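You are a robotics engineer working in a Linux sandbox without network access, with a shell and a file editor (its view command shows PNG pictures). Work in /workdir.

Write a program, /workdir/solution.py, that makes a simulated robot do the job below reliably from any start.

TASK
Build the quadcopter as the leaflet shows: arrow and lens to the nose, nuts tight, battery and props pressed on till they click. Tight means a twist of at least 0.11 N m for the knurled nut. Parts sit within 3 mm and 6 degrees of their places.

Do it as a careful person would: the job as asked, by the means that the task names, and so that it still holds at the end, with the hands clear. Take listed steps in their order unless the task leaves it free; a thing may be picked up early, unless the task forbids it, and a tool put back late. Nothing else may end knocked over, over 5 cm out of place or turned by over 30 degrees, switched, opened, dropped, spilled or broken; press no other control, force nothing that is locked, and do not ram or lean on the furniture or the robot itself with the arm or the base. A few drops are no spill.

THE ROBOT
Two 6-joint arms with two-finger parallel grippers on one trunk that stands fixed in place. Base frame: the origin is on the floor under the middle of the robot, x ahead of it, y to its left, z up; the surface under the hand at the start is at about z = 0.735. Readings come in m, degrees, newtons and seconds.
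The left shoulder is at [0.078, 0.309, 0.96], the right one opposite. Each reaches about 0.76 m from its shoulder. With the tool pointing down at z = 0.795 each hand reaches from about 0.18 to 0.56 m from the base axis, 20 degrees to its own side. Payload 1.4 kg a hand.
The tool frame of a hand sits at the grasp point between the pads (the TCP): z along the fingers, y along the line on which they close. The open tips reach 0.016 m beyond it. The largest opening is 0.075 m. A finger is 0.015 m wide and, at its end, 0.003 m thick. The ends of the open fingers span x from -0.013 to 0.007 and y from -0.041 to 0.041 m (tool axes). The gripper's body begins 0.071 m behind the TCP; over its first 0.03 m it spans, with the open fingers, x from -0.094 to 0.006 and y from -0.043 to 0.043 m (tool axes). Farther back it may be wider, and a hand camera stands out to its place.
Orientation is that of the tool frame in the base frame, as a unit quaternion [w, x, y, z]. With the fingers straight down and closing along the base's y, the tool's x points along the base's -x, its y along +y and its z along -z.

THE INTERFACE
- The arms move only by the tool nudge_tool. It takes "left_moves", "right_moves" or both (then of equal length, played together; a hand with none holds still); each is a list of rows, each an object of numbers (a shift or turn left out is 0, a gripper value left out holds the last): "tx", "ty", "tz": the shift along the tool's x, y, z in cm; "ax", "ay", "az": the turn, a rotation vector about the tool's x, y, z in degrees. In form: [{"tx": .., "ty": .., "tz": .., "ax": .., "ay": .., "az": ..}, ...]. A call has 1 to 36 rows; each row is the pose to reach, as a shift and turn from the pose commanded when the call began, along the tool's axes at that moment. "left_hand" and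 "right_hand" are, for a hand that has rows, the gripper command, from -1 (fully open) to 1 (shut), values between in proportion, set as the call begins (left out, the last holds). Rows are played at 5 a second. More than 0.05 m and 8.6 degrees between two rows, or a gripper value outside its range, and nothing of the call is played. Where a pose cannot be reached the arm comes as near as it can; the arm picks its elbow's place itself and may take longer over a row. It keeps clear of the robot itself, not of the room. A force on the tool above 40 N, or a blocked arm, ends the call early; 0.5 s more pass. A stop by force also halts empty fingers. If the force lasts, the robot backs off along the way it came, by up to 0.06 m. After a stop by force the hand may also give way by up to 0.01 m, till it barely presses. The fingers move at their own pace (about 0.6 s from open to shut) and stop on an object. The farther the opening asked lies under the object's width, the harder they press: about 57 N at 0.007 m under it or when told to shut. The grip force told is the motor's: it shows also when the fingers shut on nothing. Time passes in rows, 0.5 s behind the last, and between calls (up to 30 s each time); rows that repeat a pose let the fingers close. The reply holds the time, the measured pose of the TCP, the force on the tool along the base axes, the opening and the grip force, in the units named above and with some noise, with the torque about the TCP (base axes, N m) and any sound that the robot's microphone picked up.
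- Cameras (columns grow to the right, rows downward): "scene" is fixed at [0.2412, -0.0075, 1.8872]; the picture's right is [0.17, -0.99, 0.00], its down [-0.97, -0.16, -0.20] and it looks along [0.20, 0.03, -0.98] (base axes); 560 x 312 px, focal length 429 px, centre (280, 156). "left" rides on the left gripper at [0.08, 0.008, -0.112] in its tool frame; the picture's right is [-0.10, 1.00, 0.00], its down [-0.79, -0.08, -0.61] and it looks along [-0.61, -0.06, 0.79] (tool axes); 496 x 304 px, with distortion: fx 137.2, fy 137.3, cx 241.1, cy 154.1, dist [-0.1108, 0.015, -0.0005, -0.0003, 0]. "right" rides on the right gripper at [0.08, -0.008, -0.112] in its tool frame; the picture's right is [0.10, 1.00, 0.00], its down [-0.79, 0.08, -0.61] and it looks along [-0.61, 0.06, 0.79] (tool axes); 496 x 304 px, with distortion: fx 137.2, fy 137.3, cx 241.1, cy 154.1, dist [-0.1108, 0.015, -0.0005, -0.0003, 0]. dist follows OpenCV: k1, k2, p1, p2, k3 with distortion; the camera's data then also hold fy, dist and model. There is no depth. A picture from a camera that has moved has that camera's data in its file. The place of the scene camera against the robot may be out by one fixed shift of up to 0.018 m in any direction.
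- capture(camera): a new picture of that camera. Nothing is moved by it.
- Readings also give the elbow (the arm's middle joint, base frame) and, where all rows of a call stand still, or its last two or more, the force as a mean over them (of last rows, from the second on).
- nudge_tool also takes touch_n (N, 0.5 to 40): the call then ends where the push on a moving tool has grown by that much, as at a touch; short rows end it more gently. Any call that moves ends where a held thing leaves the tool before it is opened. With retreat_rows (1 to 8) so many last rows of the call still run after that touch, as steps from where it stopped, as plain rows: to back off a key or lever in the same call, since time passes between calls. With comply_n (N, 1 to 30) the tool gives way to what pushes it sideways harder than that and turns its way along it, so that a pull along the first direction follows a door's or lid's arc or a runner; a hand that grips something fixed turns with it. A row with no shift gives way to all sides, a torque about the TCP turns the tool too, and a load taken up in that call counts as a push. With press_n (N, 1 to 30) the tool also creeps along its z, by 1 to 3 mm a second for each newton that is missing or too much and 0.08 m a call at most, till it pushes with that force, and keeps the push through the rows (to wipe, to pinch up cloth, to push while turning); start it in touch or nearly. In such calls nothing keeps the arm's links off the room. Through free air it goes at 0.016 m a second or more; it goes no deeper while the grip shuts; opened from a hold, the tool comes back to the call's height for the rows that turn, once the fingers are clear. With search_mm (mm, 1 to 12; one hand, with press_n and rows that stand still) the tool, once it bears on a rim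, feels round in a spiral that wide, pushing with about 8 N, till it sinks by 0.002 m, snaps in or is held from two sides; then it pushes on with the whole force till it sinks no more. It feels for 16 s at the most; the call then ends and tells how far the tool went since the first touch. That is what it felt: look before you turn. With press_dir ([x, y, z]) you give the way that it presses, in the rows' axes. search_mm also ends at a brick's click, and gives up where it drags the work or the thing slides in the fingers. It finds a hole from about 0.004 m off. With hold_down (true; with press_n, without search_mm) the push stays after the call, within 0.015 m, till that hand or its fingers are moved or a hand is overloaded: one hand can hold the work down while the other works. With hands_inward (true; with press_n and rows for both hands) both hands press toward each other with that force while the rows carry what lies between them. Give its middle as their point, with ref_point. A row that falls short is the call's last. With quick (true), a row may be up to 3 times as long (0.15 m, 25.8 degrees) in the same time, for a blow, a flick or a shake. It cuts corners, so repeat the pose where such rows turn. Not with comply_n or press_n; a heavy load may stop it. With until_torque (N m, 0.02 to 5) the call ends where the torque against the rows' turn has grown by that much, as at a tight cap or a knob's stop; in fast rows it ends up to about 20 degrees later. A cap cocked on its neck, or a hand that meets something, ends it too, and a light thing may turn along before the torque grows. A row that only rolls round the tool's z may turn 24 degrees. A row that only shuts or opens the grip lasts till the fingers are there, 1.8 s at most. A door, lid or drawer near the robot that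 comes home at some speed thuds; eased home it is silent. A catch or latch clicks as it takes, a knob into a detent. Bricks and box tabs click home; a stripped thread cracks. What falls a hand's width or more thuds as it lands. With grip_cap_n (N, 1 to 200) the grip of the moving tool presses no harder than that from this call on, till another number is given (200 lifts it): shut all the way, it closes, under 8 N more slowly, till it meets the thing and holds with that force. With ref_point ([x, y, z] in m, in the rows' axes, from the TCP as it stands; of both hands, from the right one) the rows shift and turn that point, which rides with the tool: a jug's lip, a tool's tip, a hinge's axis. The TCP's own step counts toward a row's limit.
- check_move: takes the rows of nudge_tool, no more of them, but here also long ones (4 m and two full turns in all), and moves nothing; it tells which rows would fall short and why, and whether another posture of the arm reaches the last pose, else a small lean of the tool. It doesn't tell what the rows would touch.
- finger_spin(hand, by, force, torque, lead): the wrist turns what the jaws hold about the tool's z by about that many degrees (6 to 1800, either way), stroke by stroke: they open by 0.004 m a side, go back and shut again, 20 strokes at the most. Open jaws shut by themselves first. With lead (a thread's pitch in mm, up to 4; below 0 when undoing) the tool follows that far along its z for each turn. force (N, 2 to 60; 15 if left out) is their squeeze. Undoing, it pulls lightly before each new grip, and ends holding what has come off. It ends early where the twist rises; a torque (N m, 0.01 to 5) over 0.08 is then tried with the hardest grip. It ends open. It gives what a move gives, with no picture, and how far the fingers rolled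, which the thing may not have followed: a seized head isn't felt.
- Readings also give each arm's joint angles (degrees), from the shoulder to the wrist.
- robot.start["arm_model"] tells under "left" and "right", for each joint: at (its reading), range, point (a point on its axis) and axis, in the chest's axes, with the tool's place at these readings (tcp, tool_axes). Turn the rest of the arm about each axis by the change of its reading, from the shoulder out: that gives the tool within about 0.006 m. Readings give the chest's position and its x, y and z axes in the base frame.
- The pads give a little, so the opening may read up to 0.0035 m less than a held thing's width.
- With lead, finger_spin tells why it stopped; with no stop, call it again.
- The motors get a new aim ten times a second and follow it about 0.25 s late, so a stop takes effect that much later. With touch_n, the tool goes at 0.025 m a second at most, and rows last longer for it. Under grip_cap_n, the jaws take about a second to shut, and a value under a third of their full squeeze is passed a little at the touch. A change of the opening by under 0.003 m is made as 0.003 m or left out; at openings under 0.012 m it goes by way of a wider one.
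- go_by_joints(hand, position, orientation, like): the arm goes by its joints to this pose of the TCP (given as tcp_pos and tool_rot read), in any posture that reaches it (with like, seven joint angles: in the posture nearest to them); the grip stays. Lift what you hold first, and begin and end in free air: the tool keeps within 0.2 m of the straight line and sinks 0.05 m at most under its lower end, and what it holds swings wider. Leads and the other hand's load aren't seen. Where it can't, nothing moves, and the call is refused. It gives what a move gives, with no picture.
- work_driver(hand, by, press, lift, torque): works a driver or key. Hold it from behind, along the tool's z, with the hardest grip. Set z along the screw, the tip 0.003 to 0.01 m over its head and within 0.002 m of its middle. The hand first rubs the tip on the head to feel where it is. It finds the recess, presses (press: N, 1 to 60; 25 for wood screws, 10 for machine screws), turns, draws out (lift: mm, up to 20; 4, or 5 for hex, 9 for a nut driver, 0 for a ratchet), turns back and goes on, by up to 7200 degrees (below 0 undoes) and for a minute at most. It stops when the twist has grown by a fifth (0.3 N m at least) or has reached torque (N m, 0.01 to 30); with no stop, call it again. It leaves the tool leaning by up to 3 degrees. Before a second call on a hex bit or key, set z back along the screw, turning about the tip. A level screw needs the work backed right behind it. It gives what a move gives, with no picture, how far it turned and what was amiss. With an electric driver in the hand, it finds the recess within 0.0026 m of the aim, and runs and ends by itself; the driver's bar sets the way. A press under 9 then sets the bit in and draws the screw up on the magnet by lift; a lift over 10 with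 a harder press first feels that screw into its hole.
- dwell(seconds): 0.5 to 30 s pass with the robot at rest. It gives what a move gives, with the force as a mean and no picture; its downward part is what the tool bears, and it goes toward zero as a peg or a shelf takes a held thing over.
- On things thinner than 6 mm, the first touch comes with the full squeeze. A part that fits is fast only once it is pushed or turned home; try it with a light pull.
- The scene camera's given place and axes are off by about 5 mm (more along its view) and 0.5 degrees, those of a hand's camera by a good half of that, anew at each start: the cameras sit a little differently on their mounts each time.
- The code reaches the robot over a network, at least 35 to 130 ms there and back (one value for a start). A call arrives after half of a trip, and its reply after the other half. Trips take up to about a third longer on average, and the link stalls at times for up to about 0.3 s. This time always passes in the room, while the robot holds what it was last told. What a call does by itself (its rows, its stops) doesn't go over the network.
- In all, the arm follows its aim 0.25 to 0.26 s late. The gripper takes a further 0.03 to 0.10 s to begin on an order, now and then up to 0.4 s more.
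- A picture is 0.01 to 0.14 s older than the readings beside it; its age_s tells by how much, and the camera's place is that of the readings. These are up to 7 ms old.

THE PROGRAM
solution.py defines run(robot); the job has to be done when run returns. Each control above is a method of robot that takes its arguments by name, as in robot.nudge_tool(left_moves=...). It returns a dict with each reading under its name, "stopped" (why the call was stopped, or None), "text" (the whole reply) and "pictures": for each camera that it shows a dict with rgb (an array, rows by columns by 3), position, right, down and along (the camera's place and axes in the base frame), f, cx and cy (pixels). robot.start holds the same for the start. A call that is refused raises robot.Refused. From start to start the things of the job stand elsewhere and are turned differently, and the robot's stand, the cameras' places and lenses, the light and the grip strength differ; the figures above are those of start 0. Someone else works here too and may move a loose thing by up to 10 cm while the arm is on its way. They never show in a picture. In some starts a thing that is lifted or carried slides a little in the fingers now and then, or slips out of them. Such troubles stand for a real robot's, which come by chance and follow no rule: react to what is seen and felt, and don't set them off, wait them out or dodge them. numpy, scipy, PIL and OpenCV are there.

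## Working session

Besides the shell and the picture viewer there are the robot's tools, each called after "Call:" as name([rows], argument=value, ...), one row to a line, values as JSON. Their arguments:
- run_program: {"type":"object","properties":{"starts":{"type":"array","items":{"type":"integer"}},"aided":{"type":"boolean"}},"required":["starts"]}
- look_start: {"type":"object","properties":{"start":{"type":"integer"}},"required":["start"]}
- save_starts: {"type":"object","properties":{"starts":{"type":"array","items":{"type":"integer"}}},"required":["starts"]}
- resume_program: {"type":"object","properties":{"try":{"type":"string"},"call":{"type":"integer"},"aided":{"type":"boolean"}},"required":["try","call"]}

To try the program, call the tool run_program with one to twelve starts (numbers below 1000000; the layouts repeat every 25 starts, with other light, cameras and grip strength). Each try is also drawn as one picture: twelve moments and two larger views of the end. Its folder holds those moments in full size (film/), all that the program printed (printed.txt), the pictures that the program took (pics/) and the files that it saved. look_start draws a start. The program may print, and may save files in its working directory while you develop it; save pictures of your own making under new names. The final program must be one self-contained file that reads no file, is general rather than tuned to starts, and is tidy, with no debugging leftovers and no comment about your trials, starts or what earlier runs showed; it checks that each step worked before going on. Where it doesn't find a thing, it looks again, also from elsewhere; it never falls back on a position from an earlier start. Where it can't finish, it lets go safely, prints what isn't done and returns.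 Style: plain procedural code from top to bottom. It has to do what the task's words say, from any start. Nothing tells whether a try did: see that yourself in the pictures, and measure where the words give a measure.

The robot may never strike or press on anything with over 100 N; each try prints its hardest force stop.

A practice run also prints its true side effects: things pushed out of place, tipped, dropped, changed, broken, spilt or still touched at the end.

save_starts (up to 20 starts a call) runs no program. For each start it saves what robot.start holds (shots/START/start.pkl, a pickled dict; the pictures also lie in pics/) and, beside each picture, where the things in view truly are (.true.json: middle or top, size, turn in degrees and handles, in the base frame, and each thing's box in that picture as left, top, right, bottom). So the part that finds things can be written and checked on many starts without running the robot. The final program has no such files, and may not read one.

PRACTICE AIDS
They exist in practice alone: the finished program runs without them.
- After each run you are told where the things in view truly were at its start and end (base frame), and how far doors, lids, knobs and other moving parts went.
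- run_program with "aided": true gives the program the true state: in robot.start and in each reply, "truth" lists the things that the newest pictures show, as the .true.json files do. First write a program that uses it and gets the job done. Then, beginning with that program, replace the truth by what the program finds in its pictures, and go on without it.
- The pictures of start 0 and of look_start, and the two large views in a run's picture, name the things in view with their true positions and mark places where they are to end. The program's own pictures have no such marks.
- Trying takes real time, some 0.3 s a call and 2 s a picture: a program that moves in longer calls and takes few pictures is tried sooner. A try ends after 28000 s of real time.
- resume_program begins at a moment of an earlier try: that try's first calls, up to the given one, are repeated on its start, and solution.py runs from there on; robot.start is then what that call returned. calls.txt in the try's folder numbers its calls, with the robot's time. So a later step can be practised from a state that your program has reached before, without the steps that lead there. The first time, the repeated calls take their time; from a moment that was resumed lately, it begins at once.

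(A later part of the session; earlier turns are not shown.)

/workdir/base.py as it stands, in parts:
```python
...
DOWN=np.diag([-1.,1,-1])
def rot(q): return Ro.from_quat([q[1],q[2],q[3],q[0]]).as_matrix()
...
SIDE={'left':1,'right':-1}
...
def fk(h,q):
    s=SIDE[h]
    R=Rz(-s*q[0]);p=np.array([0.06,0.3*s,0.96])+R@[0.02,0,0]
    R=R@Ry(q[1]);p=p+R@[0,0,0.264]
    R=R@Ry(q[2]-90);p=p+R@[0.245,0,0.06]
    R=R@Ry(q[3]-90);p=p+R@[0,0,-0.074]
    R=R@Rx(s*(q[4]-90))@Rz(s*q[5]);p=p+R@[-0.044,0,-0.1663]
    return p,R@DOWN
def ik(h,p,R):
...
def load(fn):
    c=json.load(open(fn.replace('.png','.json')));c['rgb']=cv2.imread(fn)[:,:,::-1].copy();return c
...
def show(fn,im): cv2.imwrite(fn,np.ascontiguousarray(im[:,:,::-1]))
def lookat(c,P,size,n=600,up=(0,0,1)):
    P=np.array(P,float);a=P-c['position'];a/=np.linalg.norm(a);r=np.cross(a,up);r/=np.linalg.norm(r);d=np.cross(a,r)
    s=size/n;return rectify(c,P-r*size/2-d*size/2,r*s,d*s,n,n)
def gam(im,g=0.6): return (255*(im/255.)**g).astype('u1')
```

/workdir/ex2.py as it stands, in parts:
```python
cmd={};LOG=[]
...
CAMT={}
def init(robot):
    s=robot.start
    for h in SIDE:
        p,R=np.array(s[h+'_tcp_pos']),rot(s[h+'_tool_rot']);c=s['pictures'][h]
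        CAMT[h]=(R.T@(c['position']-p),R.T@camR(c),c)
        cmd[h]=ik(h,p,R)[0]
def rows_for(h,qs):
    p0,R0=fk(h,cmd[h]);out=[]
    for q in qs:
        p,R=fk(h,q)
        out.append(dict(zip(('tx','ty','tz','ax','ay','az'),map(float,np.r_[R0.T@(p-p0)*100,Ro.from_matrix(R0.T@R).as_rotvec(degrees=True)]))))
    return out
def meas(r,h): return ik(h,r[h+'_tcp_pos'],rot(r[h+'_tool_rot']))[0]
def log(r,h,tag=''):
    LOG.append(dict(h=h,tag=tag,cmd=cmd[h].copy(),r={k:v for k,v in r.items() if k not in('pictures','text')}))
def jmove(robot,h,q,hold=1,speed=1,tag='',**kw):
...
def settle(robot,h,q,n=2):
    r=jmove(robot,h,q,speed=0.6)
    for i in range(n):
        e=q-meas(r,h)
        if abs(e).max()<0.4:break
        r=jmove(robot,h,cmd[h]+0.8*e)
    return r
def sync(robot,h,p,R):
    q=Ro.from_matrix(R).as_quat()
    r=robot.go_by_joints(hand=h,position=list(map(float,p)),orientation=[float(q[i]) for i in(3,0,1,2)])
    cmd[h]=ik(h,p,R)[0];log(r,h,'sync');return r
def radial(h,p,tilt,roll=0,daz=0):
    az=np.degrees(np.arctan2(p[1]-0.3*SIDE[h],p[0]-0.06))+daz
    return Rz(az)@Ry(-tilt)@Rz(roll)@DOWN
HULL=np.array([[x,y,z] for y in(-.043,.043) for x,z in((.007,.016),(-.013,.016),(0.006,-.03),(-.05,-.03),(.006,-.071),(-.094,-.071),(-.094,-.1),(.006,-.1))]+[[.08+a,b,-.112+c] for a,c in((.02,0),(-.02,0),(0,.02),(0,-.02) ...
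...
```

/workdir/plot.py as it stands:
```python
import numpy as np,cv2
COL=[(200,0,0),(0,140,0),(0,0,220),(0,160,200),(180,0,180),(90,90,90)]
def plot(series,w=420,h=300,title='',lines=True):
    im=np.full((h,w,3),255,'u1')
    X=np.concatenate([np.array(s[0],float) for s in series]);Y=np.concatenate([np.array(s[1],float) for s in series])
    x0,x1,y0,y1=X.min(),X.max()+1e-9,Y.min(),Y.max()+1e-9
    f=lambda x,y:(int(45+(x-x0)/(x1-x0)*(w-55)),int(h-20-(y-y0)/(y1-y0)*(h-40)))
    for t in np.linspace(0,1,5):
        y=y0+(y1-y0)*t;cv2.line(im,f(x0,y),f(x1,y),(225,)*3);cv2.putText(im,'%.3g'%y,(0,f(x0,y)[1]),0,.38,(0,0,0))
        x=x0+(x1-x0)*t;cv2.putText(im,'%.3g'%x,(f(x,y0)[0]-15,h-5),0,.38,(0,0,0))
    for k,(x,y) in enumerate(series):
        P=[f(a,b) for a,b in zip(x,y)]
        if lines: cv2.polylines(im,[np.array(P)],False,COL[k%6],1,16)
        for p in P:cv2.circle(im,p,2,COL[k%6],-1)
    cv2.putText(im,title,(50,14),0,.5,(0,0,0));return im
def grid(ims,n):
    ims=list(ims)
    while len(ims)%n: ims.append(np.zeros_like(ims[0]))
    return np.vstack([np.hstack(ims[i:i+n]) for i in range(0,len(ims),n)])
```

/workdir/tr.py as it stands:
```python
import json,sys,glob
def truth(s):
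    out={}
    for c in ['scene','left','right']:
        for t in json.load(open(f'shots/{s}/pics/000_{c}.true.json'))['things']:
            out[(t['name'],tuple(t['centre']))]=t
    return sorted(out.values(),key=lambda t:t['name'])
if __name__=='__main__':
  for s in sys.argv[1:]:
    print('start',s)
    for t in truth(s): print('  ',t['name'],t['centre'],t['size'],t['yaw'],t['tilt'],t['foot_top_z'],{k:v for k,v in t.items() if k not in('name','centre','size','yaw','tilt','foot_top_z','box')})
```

```bash
cd /workdir; cat > t.py <<'E'
from gridloc import *
from plot import grid
S=pickle.load(open('survey28.pkl','rb'))
for i,e in enumerate(S): print(i,e['h'],e['tag'],np.round(e['true']['position'],3) if e.get('true') is not None else None, np.round(e['model']['position'],3))
ims=[gam(lookat(S[i]['model'],[.577,.08,.775],.2,500)) for i in range(26,34)]
show('v/a.png',grid(ims,4))
E
python3 t.py
```

```text
0 right hy [ 0.305 -0.238  0.935] [ 0.306 -0.238  0.932]
1 right hy [ 0.295 -0.234  0.932] [ 0.296 -0.233  0.93 ]
2 right hy [ 0.288 -0.226  0.941] [ 0.282 -0.229  0.934]
3 right hy [ 0.268 -0.229  0.936] [ 0.277 -0.227  0.937]
4 right hy [ 0.283 -0.233  0.936] [ 0.283 -0.233  0.936]
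5 right hy [ 0.291 -0.24   0.932] [ 0.299 -0.238  0.933]
6 right hy [ 0.308 -0.246  0.929] [ 0.313 -0.244  0.928]
7 right hy [ 0.323 -0.253  0.926] [ 0.325 -0.25   0.923]
8 right hy [ 0.331 -0.255  0.924] [ 0.333 -0.253  0.921]
9 right hy [ 0.334 -0.254  0.926] [ 0.332 -0.25   0.921]
10 right hy [ 0.324 -0.251  0.922] [ 0.325 -0.247  0.92 ]
11 right hy [ 0.316 -0.247  0.923] [ 0.32  -0.244  0.922]
12 right hy [ 0.31  -0.243  0.926] [ 0.312 -0.242  0.925]
13 left hy [0.429 0.262 0.906] [0.43  0.262 0.907]
14 left hy [0.426 0.256 0.903] [0.427 0.255 0.905]
15 left hy [0.415 0.243 0.91 ] [0.415 0.244 0.912]
16 left hy [0.406 0.24  0.912] [0.41  0.24  0.915]
17 left hy [0.417 0.249 0.917] [0.419 0.25  0.917]
18 left hy [0.429 0.261 0.914] [0.43  0.261 0.914]
19 left hy [0.441 0.271 0.907] [0.442 0.271 0.908]
20 left hy [0.454 0.281 0.903] [0.454 0.283 0.903]
21 left hy [0.462 0.289 0.9  ] [0.462 0.289 0.9  ]
22 left hy [0.462 0.288 0.9  ] [0.461 0.287 0.9  ]
23 left hy [0.457 0.281 0.897] [0.456 0.28  0.898]
24 left hy [0.449 0.278 0.895] [0.449 0.275 0.896]
25 left hy [0.443 0.271 0.896] [0.443 0.269 0.897]
26 left frame [0.566 0.085 0.905] [0.564 0.083 0.907]
27 left frame [0.502 0.083 0.869] [0.502 0.082 0.872]
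28 left frame [0.508 0.144 0.823] [0.508 0.144 0.826]
29 left frame [0.561 0.175 0.848] [0.561 0.175 0.848]
30 left frame [0.568 0.121 0.868] [0.567 0.123 0.867]
31 left frame [0.522 0.033 0.855] [0.523 0.035 0.857]
32 left frame [0.471 0.074 0.812] [0.47  0.073 0.815]
33 left frame [0.614 0.144 0.875] [0.614 0.147 0.874]
34 left clamp [0.361 0.27  0.812] [0.361 0.27  0.812]
35 left clamp [0.418 0.357 0.814] [0.417 0.357 0.814]
36 left arm [0.5   0.398 0.885] [0.501 0.397 0.886]
37 left arm [0.459 0.401 0.828] [0.458 0.4   0.83 ]
38 left arm [0.546 0.328 0.821] [0.548 0.325 0.821]
39 left arm [0.515 0.492 0.816] [0.514 0.491 0.817]
40 left red [0.534 0.293 0.832] [0.534 0.292 0.832]
41 left blue [0.413 0.184 0.823] [0.414 0.184 0.823]
42 left cam [0.521 0.45  0.814] [0.521 0.449 0.815]
43 left cam [0.563 0.526 0.806] [0.562 0.527 0.806]
44 right deck [ 0.55  -0.098  0.9  ] [ 0.549 -0.1    0.899]
45 right deck [ 0.508 -0.098  0.841] [ 0.509 -0.098  0.842]
46 right deck [ 0.589 -0.201  0.835] [ 0.589 -0.2    0.835]
47 right deck [ 0.473 -0.101  0.813] [ 0.471 -0.1    0.814]
48 right deck [ 0.536 -0.152  0.85 ] [ 0.535 -0.153  0.85 ]
49 right deck [ 0.525 -0.031  0.843] [ 0.526 -0.032  0.844]
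50 right batt [ 0.572 -0.233  0.872] [ 0.571 -0.231  0.873]
51 right batt [ 0.584 -0.315  0.813] [ 0.583 -0.311  0.813]
52 right batt [ 0.508 -0.215  0.815] [ 0.507 -0.215  0.816]
53 right prop [ 0.414 -0.294  0.809] [ 0.414 -0.293  0.81 ]
54 right prop [ 0.317 -0.275  0.812] [ 0.317 -0.273  0.813]
55 right prop [ 0.396 -0.195  0.813] [ 0.397 -0.195  0.812]
56 right nut [ 0.375 -0.364  0.815] [ 0.375 -0.364  0.815]
```

View /workdir/v/a.png

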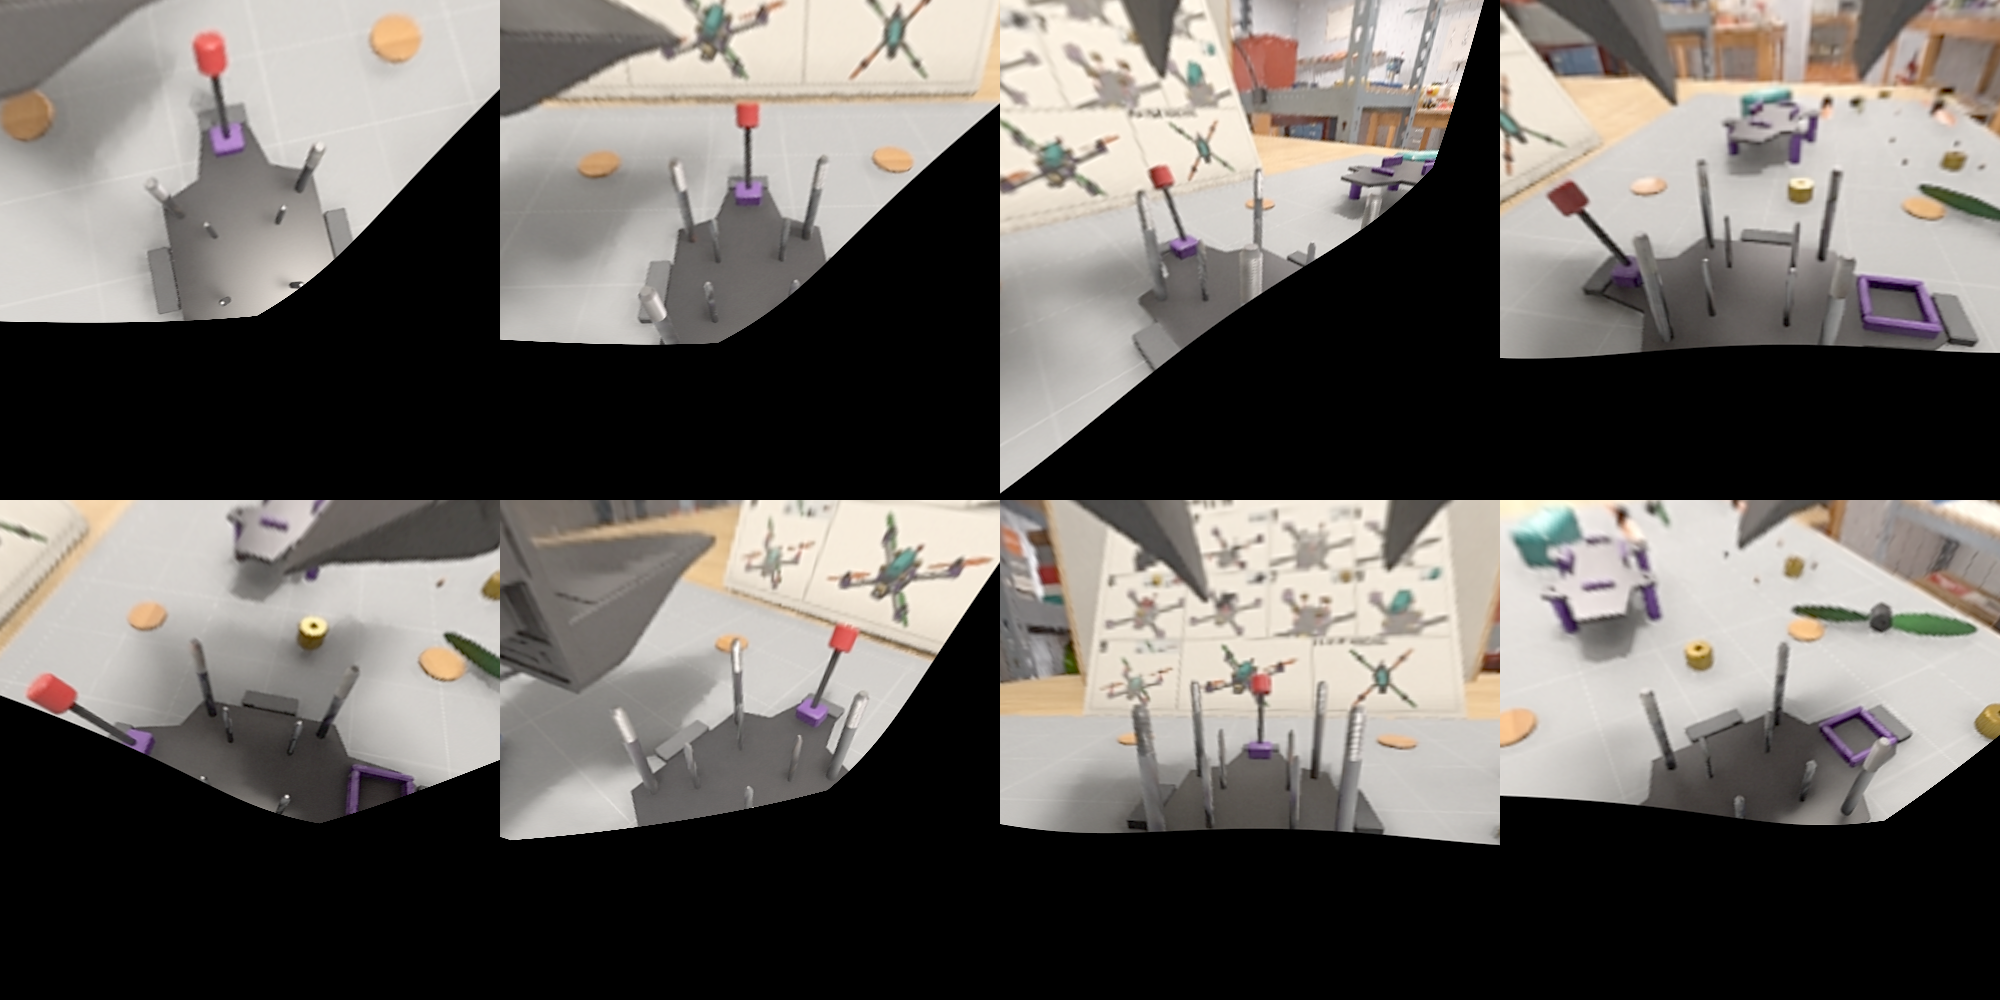

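```bash
cd /workdir; python3 -c "
import cv2
for f in ['05_113s','07_178s','08_221s','10_339s']:
    print(cv2.imread('runs/006_start28/film/%s.png'%f).shape)
from plot import grid
cv2.imwrite('v/a.png',grid([cv2.imread('runs/006_start28/film/%s.png'%f) for f in ['05_113s','07_178s','08_221s','10_339s']],2))
"; python3 -c "
import importlib
for m in ['torch','jax','numba','sklearn','skimage','mujoco','OpenGL','matplotlib','trimesh','cffi','llvmlite']:
    try: importlib.import_module(m);print(m,'yes')
    except Exception as e: print(m,'no')
"
```

```text
(400, 640, 3)
(400, 640, 3)
(400, 640, 3)
(400, 640, 3)
torch no
jax no
numba no
sklearn no
skimage no
mujoco yes
OpenGL yes
matplotlib no
trimesh no
cffi no
llvmlite no
```

View /workdir/v/a.png

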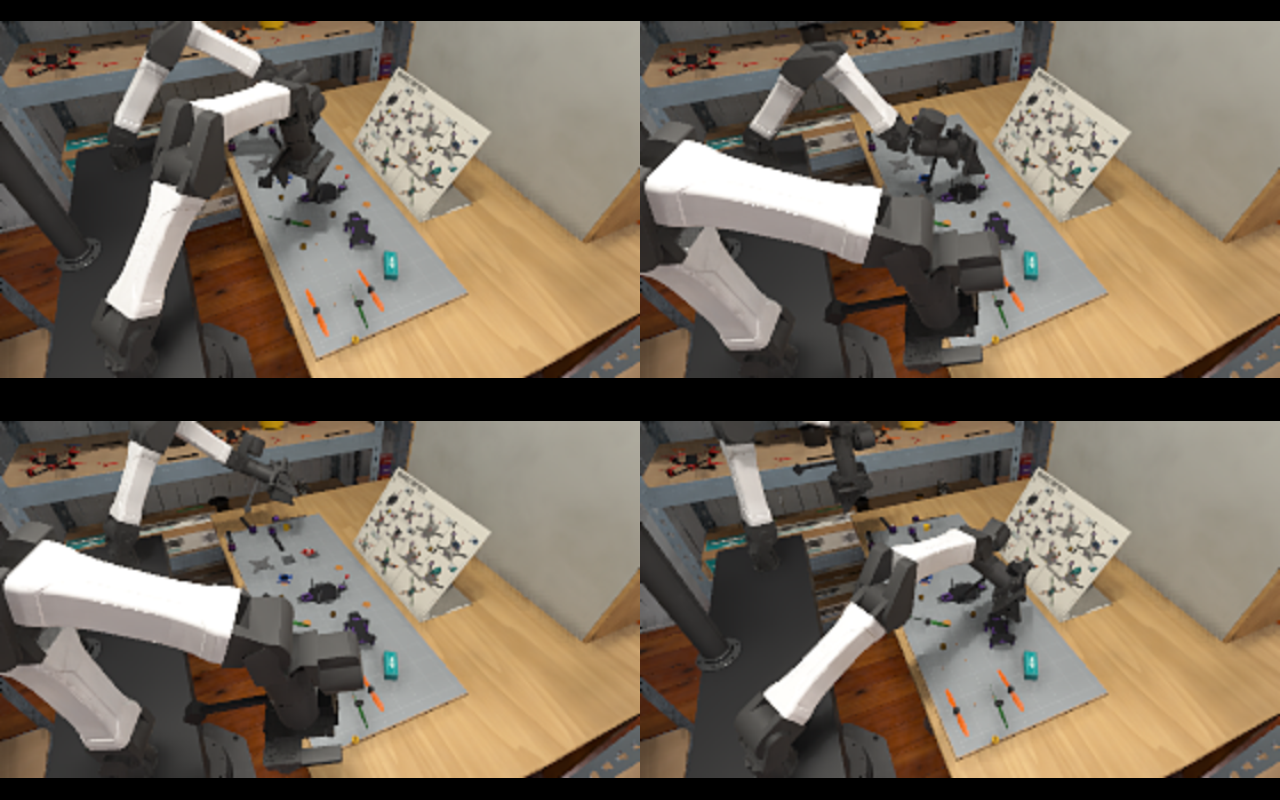

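```bash
cd /workdir; cat > ex3.py <<'E'
def look_q(h,C,P):
    t,Rc,c=CAMT[h];best=None
    for tilt in range(0,125,10):
      for daz in range(-100,101,10):
        for roll in range(-120,121,10):
            R=radial(h,P,tilt,roll,daz);p=C-R@t
            X=(R@Rc).T@(P-C);u,v=X[:2]/max(X[2],1e-6)
            if X[2]<0 or abs(u)>1.3 or v<-0.8 or v>max(-0.35,abs(u)-0.9): continue
            H=p+HULL@R.T
            if H[:,2].min()<0.82:continue
            d=np.linalg.norm(H[:,None]-OTHER[None],axis=2).min()
            if d<0.055: continue
            cost=u*u*0.5+(v+0.55)**2
            if best and cost>best[0]:continue
            q,m,sl=ik(h,p,R)
            if m<3 or sl<0.004:continue
            best=(cost,q)
    return best and best[1]
def run(robot):
    global OTHER
    init(robot)
    for h in SIDE: sync(robot,h,*fk(h,cmd[h]))
    # fine steps
    h='left'
    p=np.array([.50,.2,.86]);q=ik(h,p,radial(h,p,25))[0]
    jmove(robot,h,q)
    for j in range(6):
        for d in list(np.arange(1,21)*0.15)+list(3-np.arange(1,31)*0.15):
            qq=q.copy();qq[j]+=d
            cmd0=cmd[h];r=robot.nudge_tool(**{h+'_moves':rows_for(h,[qq])});cmd[h]=qq;log(r,h,'step%d'%j)
        jmove(robot,h,q)
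    jmove(robot,h,ik(h,[.3,.43,1.0],DOWN)[0])
    h='right'
    P=np.array([.40,-.02,.97])
    for k,(tilt,roll,grip) in enumerate([(0,0,-1),(0,90,-1),(0,90,1),(0,-90,-1),(0,0,0.5)]):
        R=radial(h,P,tilt,roll)
        r=settle(robot,h,ik(h,P,R)[0]);r=jmove(robot,h,cmd[h],hold=5,right_hand=grip)
        p,R=fk(h,meas(r,h));OTHER=p+HULL@R.T
        for C,T in [(P+[0,.12,0.02],P+[0,0,.03]),(P+R@[.09,0,-.11]+[0,.13,0],P+R@[.06,0,-.11])][:2 if k in(0,1,3) else 1]:
            q=look_q('left',C,T)
            if q is None: print('none',k);continue
            r=settle(robot,'left',q);c=robot.capture(camera='left')['pictures']['left'];LOG[-1]['pic']=c;LOG[-1]['tag']='hand%d'%k
        jmove(robot,'left',ik('left',[.3,.43,1.0],DOWN)[0])
    pickle.dump(LOG,open('log.pkl','wb'))
E
cat base.py ex2.py ex3.py > solution.py
```

```text
(no output)
```

Call:
run_program(starts=[28])

```text
start 28: the program ran to its end; ended at 389 s after 365 calls; force stops 0; side effects: none; picture: runs/007_start28/film.png
truly, at the start (base frame, m): motor arm middle [0.373, 0.47, 0.762], turned -96.0 degrees; motor arm middle [0.458, 0.55, 0.762], turned -82.0 degrees; motor arm middle [0.529, 0.405, 0.762], turned 90.0 degrees; motor arm middle [0.622, 0.536, 0.761], turned 169.0 degrees; arm clamp plate middle [0.435, 0.28, 0.757], turned -90.0 degrees; motor driver board middle [0.485, 0.19, 0.753], turned 149.0 degrees; autopilot board middle [0.605, 0.289, 0.756], turned 118.0 degrees; nose camera middle [0.591, 0.459, 0.758], turned 74.0 degrees; top deck middle [0.593, -0.105, 0.766], turned 168.0 degrees; knurled nut middle [0.449, -0.368, 0.753], turned -106.0 degrees; knurled nut middle [0.439, -0.093, 0.753], turned -116.0 degrees; clip-in battery middle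 [0.613, -0.238, 0.761], turned 152.0 degrees; orange push-on prop middle [0.4, -0.275, 0.757], turned -90.0 degrees; green push-on prop middle [0.497, -0.297, 0.754], turned 83.0 degrees; orange push-on prop middle [0.538, -0.275, 0.757], turned -90.0 degrees; green push-on prop middle [0.43, 0.003, 0.754], turned -41.0 degrees
truly, at the end (base frame, m): motor arm middle [0.373, 0.47, 0.762], turned -96.0 degrees; motor arm middle [0.458, 0.55, 0.762], turned -82.0 degrees; motor arm middle [0.529, 0.405, 0.762], turned 90.0 degrees; motor arm middle [0.622, 0.536, 0.761], turned 169.0 degrees; arm clamp plate middle [0.435, 0.28, 0.757], turned -90.0 degrees; motor driver board middle [0.485, 0.19, 0.753], turned 149.0 degrees; autopilot board middle [0.605, 0.289, 0.756], turned 118.0 degrees; nose camera middle [0.591, 0.459, 0.758], turned 74.0 degrees; top deck middle [0.593, -0.105, 0.766], turned 168.0 degrees; knurled nut middle [0.449, -0.368, 0.753], turned -106.0 degrees; knurled nut middle [0.439, -0.093, 0.753], turned -116.0 degrees; clip-in battery middle [0.613, -0.238, 0.761], turned 152.0 degrees; orange push-on prop middle [0.4, -0.275, 0.757], turned -90.0 degrees; green push-on prop middle [0.497, -0.297, 0.754], turned 83.0 degrees; orange push-on prop middle [0.538, -0.275, 0.757], turned -90.0 degrees; green push-on prop middle [0.43, 0.003, 0.754], turned -41.0 degrees
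none 1
none 1
none 2
```

```bash
cd /workdir; cat > t.py <<'E'
from gridloc import *
from plot import *
L=pickle.load(open('runs/007_start28/log.pkl','rb'))
def meas(r,h): return ik(h,r[h+'_tcp_pos'],rot(r[h+'_tool_rot']))[0]
ims=[]
for j in range(6):
    E=[e for e in L if e['tag']=='step%d'%j]
    c=np.array([e['cmd'] for e in E]);m=np.array([meas(e['r'],'left') for e in E]);jr=np.array([e['r']['left_joint angles'] for e in E])[:,[0,1,3,4,5,6]]
    ims.append(plot([(c[:,j],m[:,j]),(c[:,j],jr[:,j])],title='J%d'%(j+1),w=500,h=360))
print(np.diff([e['r']['time_s'] for e in E])[:5])
cv2.imwrite('v/b.png',grid(ims,3))
P=[e for e in L if 'pic' in e];print([e['tag'] for e in P])
show('v/a.png',grid([cv2.resize(gam(e['pic']['rgb'][::-1,::-1]),None,fx=1.6,fy=1.6,interpolation=cv2.INTER_CUBIC) for e in P],2))
E
python3 t.py
```

```text
[0.9 0.9 0.8 0.8 0.9]
['hand0', 'hand0', 'hand3', 'hand3', 'hand4']
```

View /workdir/v/a.png

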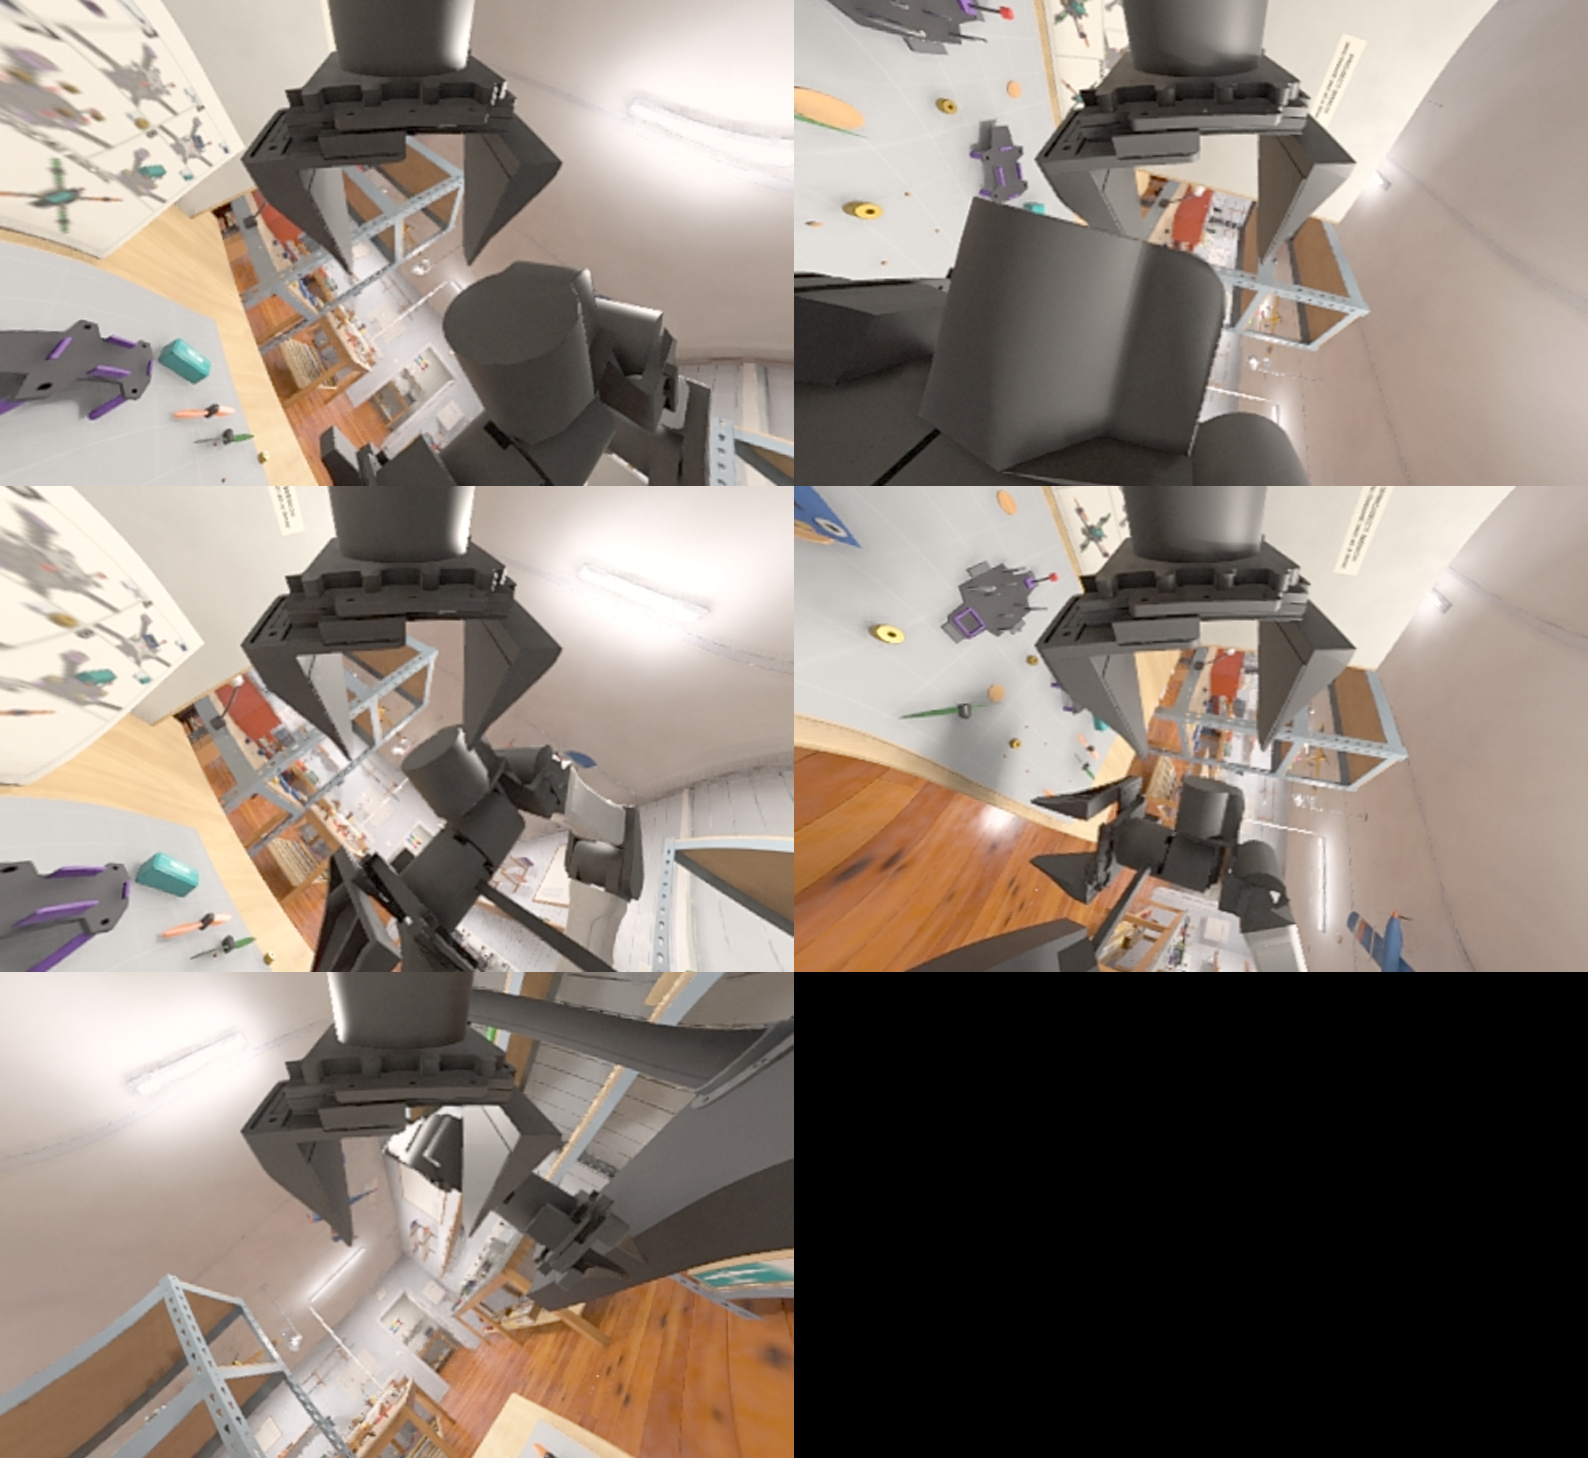

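View /workdir/v/b.png

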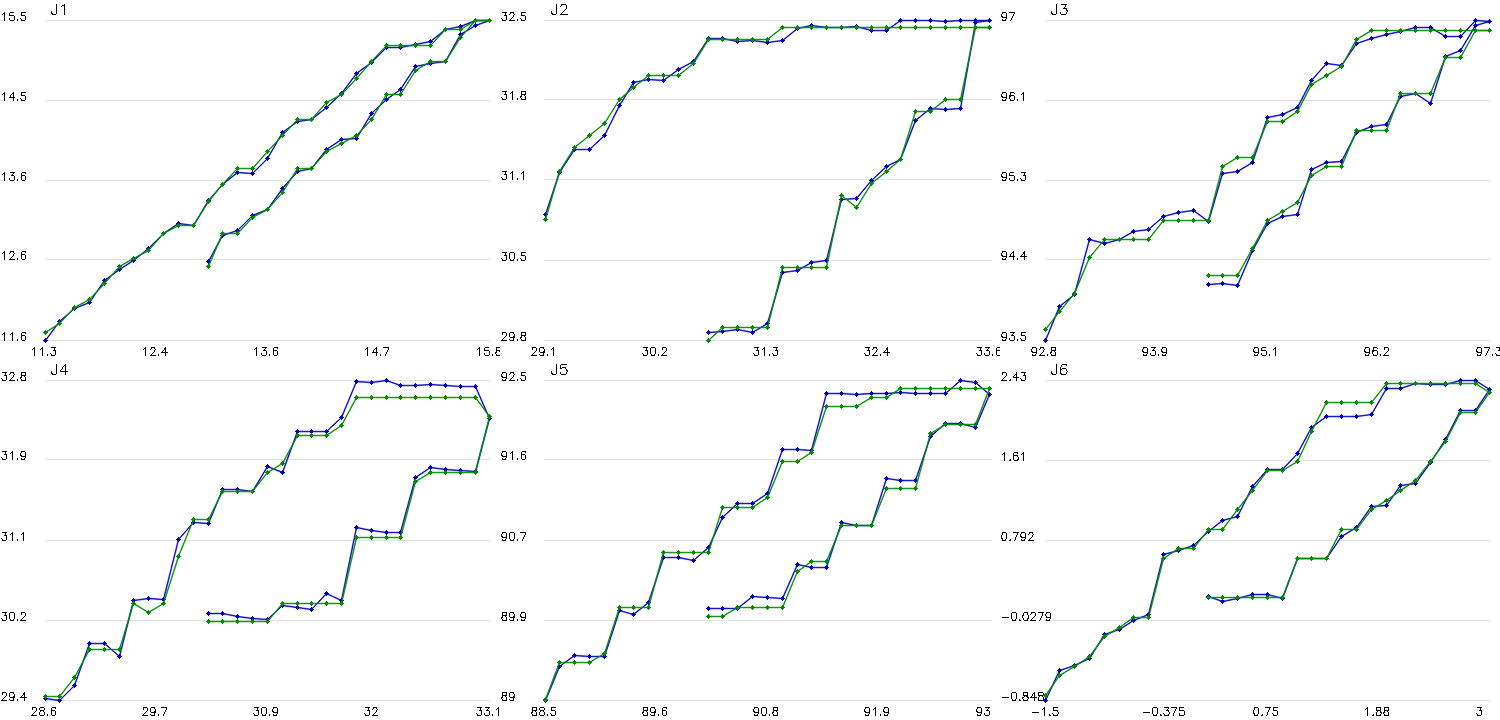

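```bash
cd /workdir
cat > t.py <<'E'
from tr import truth
ab={'motor arm':'A','arm clamp plate':'C','motor driver board':'B','autopilot board':'R','nose camera':'N','top deck':'D','knurled nut':'n','clip-in battery':'T','orange push-on prop':'o','green push-on prop':'g'}
for s in range(25):
    T=truth(s);M=[t for t in T if t['name']=='arm clamp plate']
    M=(M[0]['centre'][0]+.12,M[0]['centre'][1]-.2) if M else (0,0)
    print(s,'M %.3f %.2f'%M,' '.join('%s(%d,%d,%d%s%s)'%(ab[t['name']],t['centre'][0]*1000,t['centre'][1]*1000,t['yaw'],' t%d'%t['tilt'] if t['tilt']>1 else '',' z%d'%(t['foot_top_z'][0]*1000-747) if abs(t['foot_top_z'][0]-.747)>.0015 else '') for t in T if t['name']!='arm clamp plate'))
E
python3 t.py
```

```text
0 M 0.505 -0.02 R(584,87,45) T(579,-423,-148) g(504,-139,-34 t90) g(407,-209,-96 t90) n(397,93,0) n(503,-249,-12) A(498,465,176 t91 z-20) A(372,361,-71) A(479,305,90) A(541,305,90) B(403,24,164) N(592,338,41) o(325,-346,71 t90) o(461,-469,78 t90) D(592,-230,-90)
1 M 0.505 -0.02 R(540,71,-103) T(584,-445,-159) g(501,-124,-154 t90) g(453,-383,106 t90) n(513,-226,-177) n(345,-155,28) A(355,305,90) A(457,421,-2) A(479,305,90) A(596,182,83) B(327,-37,-151) N(614,364,-1) o(335,-382,-91 t90) o(513,-338,91 t90) D(592,-230,-90)
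2 M 0.455 -0.07 R(511,234,92) T(503,-356,108) g(392,-425,-90) n(434,-4,-96) n(335,-163,-45) n(480,-145,-2) n(399,-181,-133) A(307,-21,159) A(328,414,-98 t7 z-12) A(451,58,174) A(546,298,2) B(470,132,79 t4 z3) N(632,-71,-80) o(305,-303,-156 t93 z-3) D(542,-280,-90)
3 M 0.555 0.08 R(605,289,118 t7 z2) T(613,-238,152) g(497,-297,83 t90) g(430,3,-41 t90) n(449,-368,-106) n(446,108,-73) A(373,470,-96) A(458,550,-82) A(529,405,90) A(622,536,169 t28 z-13) B(485,190,149 t4) N(591,459,74) o(400,-275,-90) o(538,-275,-90) D(593,-105,168)Traceback (most recent call last):
  File "/workdir/t.py", line 6, in <module>
    print(s,'M %.3f %.2f'%M,' '.join('%s(%d,%d,%d%s%s)'%(ab[t['name']],t['centre'][0]*1000,t['centre'][1]*1000,t['yaw'],' t%d'%t['tilt'] if t['tilt']>1 else '',' z%d'%(t['foot_top_z'][0]*1000-747) if abs(t['foot_top_z'][0]-.747)>.0015 else '') for t in T if t['name']!='arm clamp plate'))
                            ~~~~~~~~^^^^^^^^^^^^^^^^^^^^^^^^^^^^^^^^^^^^^^^^^^^^^^^^^^^^^^^^^^^^^^^^^^^^^^^^^^^^^^^^^^^^^^^^^^^^^^^^^^^^^^^^^^^^^^^^^^^^^^^^^^^^^^^^^^^^^^^^^^^^^^^^^^^^^^^^^^^^^^^^^^^^^^^^^^^^^^^^^^^^^^^^^^^^^^^^^^^^^^^^^^^^^^^^^^^^^^^^^^^^^^^^^^^^^^^^^^^^^^^^^^^^^^^^^^^
  File "/workdir/t.py", line 6, in <genexpr>
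    print(s,'M %.3f %.2f'%M,' '.join('%s(%d,%d,%d%s%s)'%(ab[t['name']],t['centre'][0]*1000,t['centre'][1]*1000,t['yaw'],' t%d'%t['tilt'] if t['tilt']>1 else '',' z%d'%(t['foot_top_z'][0]*1000-747) if abs(t['foot_top_z'][0]-.747)>.0015 else '') for t in T if t['name']!='arm clamp plate'))
                                                         ~~^^^^^^^^^^^
KeyError: 'grey project board'
```

```bash
cd /workdir; sed -i "s/if t\['name'\]!='arm clamp plate'))/if t['name'] in ab and t['name']!='arm clamp plate'))/; s/range(25)/range(4,25)/" t.py; python3 t.py
```

```text
4 M 0.555 0.03 R(636,205,-128 t8) T(632,-345,125) g(374,-293,-60 t90) g(446,-325,-90) A(390,448,94) A(467,355,90) A(529,355,90) A(591,355,90) B(554,198,-96 t8) N(703,419,-174) o(442,-429,-10 t153 z-27) o(421,-85,-35 t90) D(613,-128,-3)
5 M 0.455 -0.07 R(515,130,-90 z6) T(530,-373,48) g(476,-503,-85 t90) n(335,-210,-117) n(270,-125,-80) n(316,-165,-74) n(314,-487,-125) A(310,-38,1) A(475,351,180) A(320,357,-88) A(491,255,90) B(317,-97,-2) N(531,73,-32) o(385,-408,-80 t94 z-2) D(521,-247,-171)
6 M 0.505 -0.07 R(541,109,17 t8) T(579,-492,69) g(450,-484,100 t90) n(459,-231,-76) n(368,-339,-3) n(391,23,-117) n(314,-23,93) A(384,252,84) A(405,360,3) A(470,260,-106) A(686,309,-167) B(323,52,160) N(595,180,-81) o(336,-467,-54 t90) D(549,-296,88)
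7 M 0.455 -0.12 R(536,-1,14) T(492,-518,-17) g(310,-281,0 t90) n(333,-193,125) n(295,-32,-150) n(285,-577,0 t90 z-15) n(271,-323,178) A(335,186,151) A(342,341,-147) A(429,205,90) A(502,287,-91) B(351,-41,-81) N(556,105,-61) o(261,-452,-87 t90) D(542,-330,-90)
8 M 0.555 -0.07 R(636,60,-57) T(637,-478,-144) g(520,-518,1 t90) g(446,-425,-90) A(487,410,4 t91 z-20) A(601,254,117) A(414,287,-176) A(712,344,-90) B(393,-21,27) N(595,362,14) o(562,-186,-156 t90) o(540,-332,117 t90) D(642,-280,-90)
9 M 0.555 -0.02 R(615,180,-90 z6) T(597,-398,165) g(486,-253,153 t90) n(398,-61,169) n(345,-44,-102 t90 z-15) n(368,15,-91) n(388,-135,-168) A(409,364,97) A(512,391,62) A(555,73,-27) A(636,427,-111) B(570,-117,-104) N(640,253,21) o(400,-375,-90) D(619,-247,169)
10 M 0.455 -0.12 R(544,38,-57) T(528,-425,99) g(491,-564,71 t90) n(309,-61,10) n(359,-229,-34) n(455,-56,165) n(264,-229,23) A(354,-50,-91) A(367,205,90) A(440,205,-99) A(491,205,90) B(310,261,103) N(536,270,-129) o(260,-544,-106 t90) D(499,-245,121)
11 M 0.455 -0.02 R(515,180,-90 z6) T(505,-353,31) g(393,-253,-22 t90) n(354,-150,104) n(267,30,-158) n(266,-105,-19) A(305,305,90) A(367,305,90) A(457,282,-130) A(548,393,-20) B(349,59,28) N(538,240,-6) o(300,-375,-90) o(348,-400,88 t90) D(542,-230,-90)
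12 M 0.505 -0.07 R(614,335,-175) T(567,-377,136) g(442,-425,-90) n(328,-318,-157) n(338,-166,161) n(452,33,-164) n(331,-65,-86) A(365,358,-90) A(417,255,90) A(479,255,90) A(541,255,90) B(390,46,-18) N(598,275,121) o(327,-462,-124 t90) D(534,-262,-70)
13 M 0.505 -0.07 R(559,10,-102) T(568,-372,104) g(438,-463,96 t90) n(354,-39,-125) n(361,-117,166) n(474,-207,152) n(509,-323,151) A(355,255,90) A(398,255,91) A(478,296,102) A(556,399,-102) B(450,-151,137 t4) N(587,188,-27) o(317,-290,75 t90) D(592,-280,-90)
14 M 0.555 -0.02 R(590,205,-132 t7) T(648,-451,94) g(532,-147,-92 t90) n(415,-121,20) n(380,-465,126) n(351,-83,27 z-12) A(365,330,82) A(467,305,90) A(595,279,-164) A(648,398,-161) B(428,-23,-178) N(601,91,168) o(505,-467,172 t90) o(538,-375,-90) D(593,-230,-2)
15 M 0.505 -0.02 R(545,151,7 t8) T(565,-455,133) g(411,-349,-80 t90) n(344,-44,-129) n(481,-79,-4) n(475,-202,47) n(527,-108,-38) A(309,389,-85) A(427,320,-85) A(413,474,-175 t91 z-20) A(664,381,172) B(373,50,-66) N(590,70,-62) o(325,-363,95 t90) D(546,-234,-170)
16 M 0.455 0.03 R(515,230,-90 z6) T(535,-340,15) g(392,-325,-90) g(320,-35,-32 t90) n(408,-201,-126) A(305,355,90) A(367,355,90) A(429,355,90) A(491,355,90) B(270,480,171 t12 z-8) N(620,413,-35) o(299,-286,30 t90) o(462,-442,-178 z-12) D(519,-190,23)
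17 M 0.555 -0.02 R(640,170,-16 t11) T(624,-439,-114) g(486,-354,-74 t90) g(402,-295,-103 t90) A(405,305,90) A(462,360,94) A(567,281,-170) A(673,435,-130) B(581,93,127) N(611,334,-107) o(376,-462,-67 t90) o(538,-375,-90) D(626,-213,-177)
18 M 0.455 -0.07 R(505,44,-137) T(547,-484,176) g(385,-268,2 t90) n(481,-201,145) n(271,-120,132) n(353,-163,65) n(282,-209,105) A(305,255,90) A(367,255,90) A(429,255,90) A(534,364,-156) B(352,-42,-148) N(546,203,112) o(278,-450,-75 t90) D(542,-280,-90)
19 M 0.505 -0.07 R(565,130,-90 z6) T(568,-352,-90) g(506,-248,90 t90) n(396,-63,-45) n(454,-280,3) n(300,-175,-89 t90 z-15) n(341,-136,-45) A(488,390,-22) A(417,255,90) A(495,270,91) A(541,255,90) B(424,-166,-104) N(560,27,59) o(315,-506,-89 t90) D(592,-280,-90)
20 M 0.605 -0.02 R(642,122,99) T(654,-112,-27) g(511,-168,16 t90) g(496,-375,-90) A(455,305,90) A(517,305,90) A(579,305,90) A(641,305,90) B(434,19,95) N(692,283,119) o(450,-375,-90) o(539,-226,-179 t90) D(644,-441,-118)
21 M 0.605 -0.07 R(688,155,-2 t8) T(689,-378,137) g(542,-425,-90) n(527,-255,-98) n(458,-95,77) n(550,48,19) n(501,-187,-24) A(430,278,78) A(517,255,90) A(579,255,90) A(752,325,-28) B(430,-19,167) N(693,239,-69) o(450,-425,-90) D(650,-179,-101)
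22 M 0.455 0.08 R(535,313,105 t8) T(540,-226,-180) g(357,-193,92 t90) g(455,-20,143 t90) n(272,-116,-145) n(251,126,110 z-12) A(301,562,-115 t7 z-13) A(367,405,90) A(429,405,90) A(468,533,-28) B(310,125,101) N(551,447,-21) o(291,-355,-111 t90) o(401,-201,84 t90) D(542,-130,-90)
23 M 0.555 -0.07 R(635,11,124) T(640,-405,-100) g(575,-505,-80 t90) n(535,-512,104) n(530,-340,-93) n(431,-500,161) n(478,-529,-133 z-12) A(372,317,-96) A(467,255,90) A(529,255,90) A(642,297,97) B(561,100,81 t8) N(726,303,141) o(491,-206,1 t90) D(613,-253,177)
24 M 0.455 -0.02 R(579,359,130) T(514,-456,-13) g(392,-375,-90) n(268,30,-31) n(436,-146,76) n(275,-223,-150) n(266,-127,-177) A(341,426,-6) A(377,346,-4) A(460,84,161) A(491,305,90) B(307,-32,32) N(543,216,133) o(300,-375,-90) D(533,-282,2)
```

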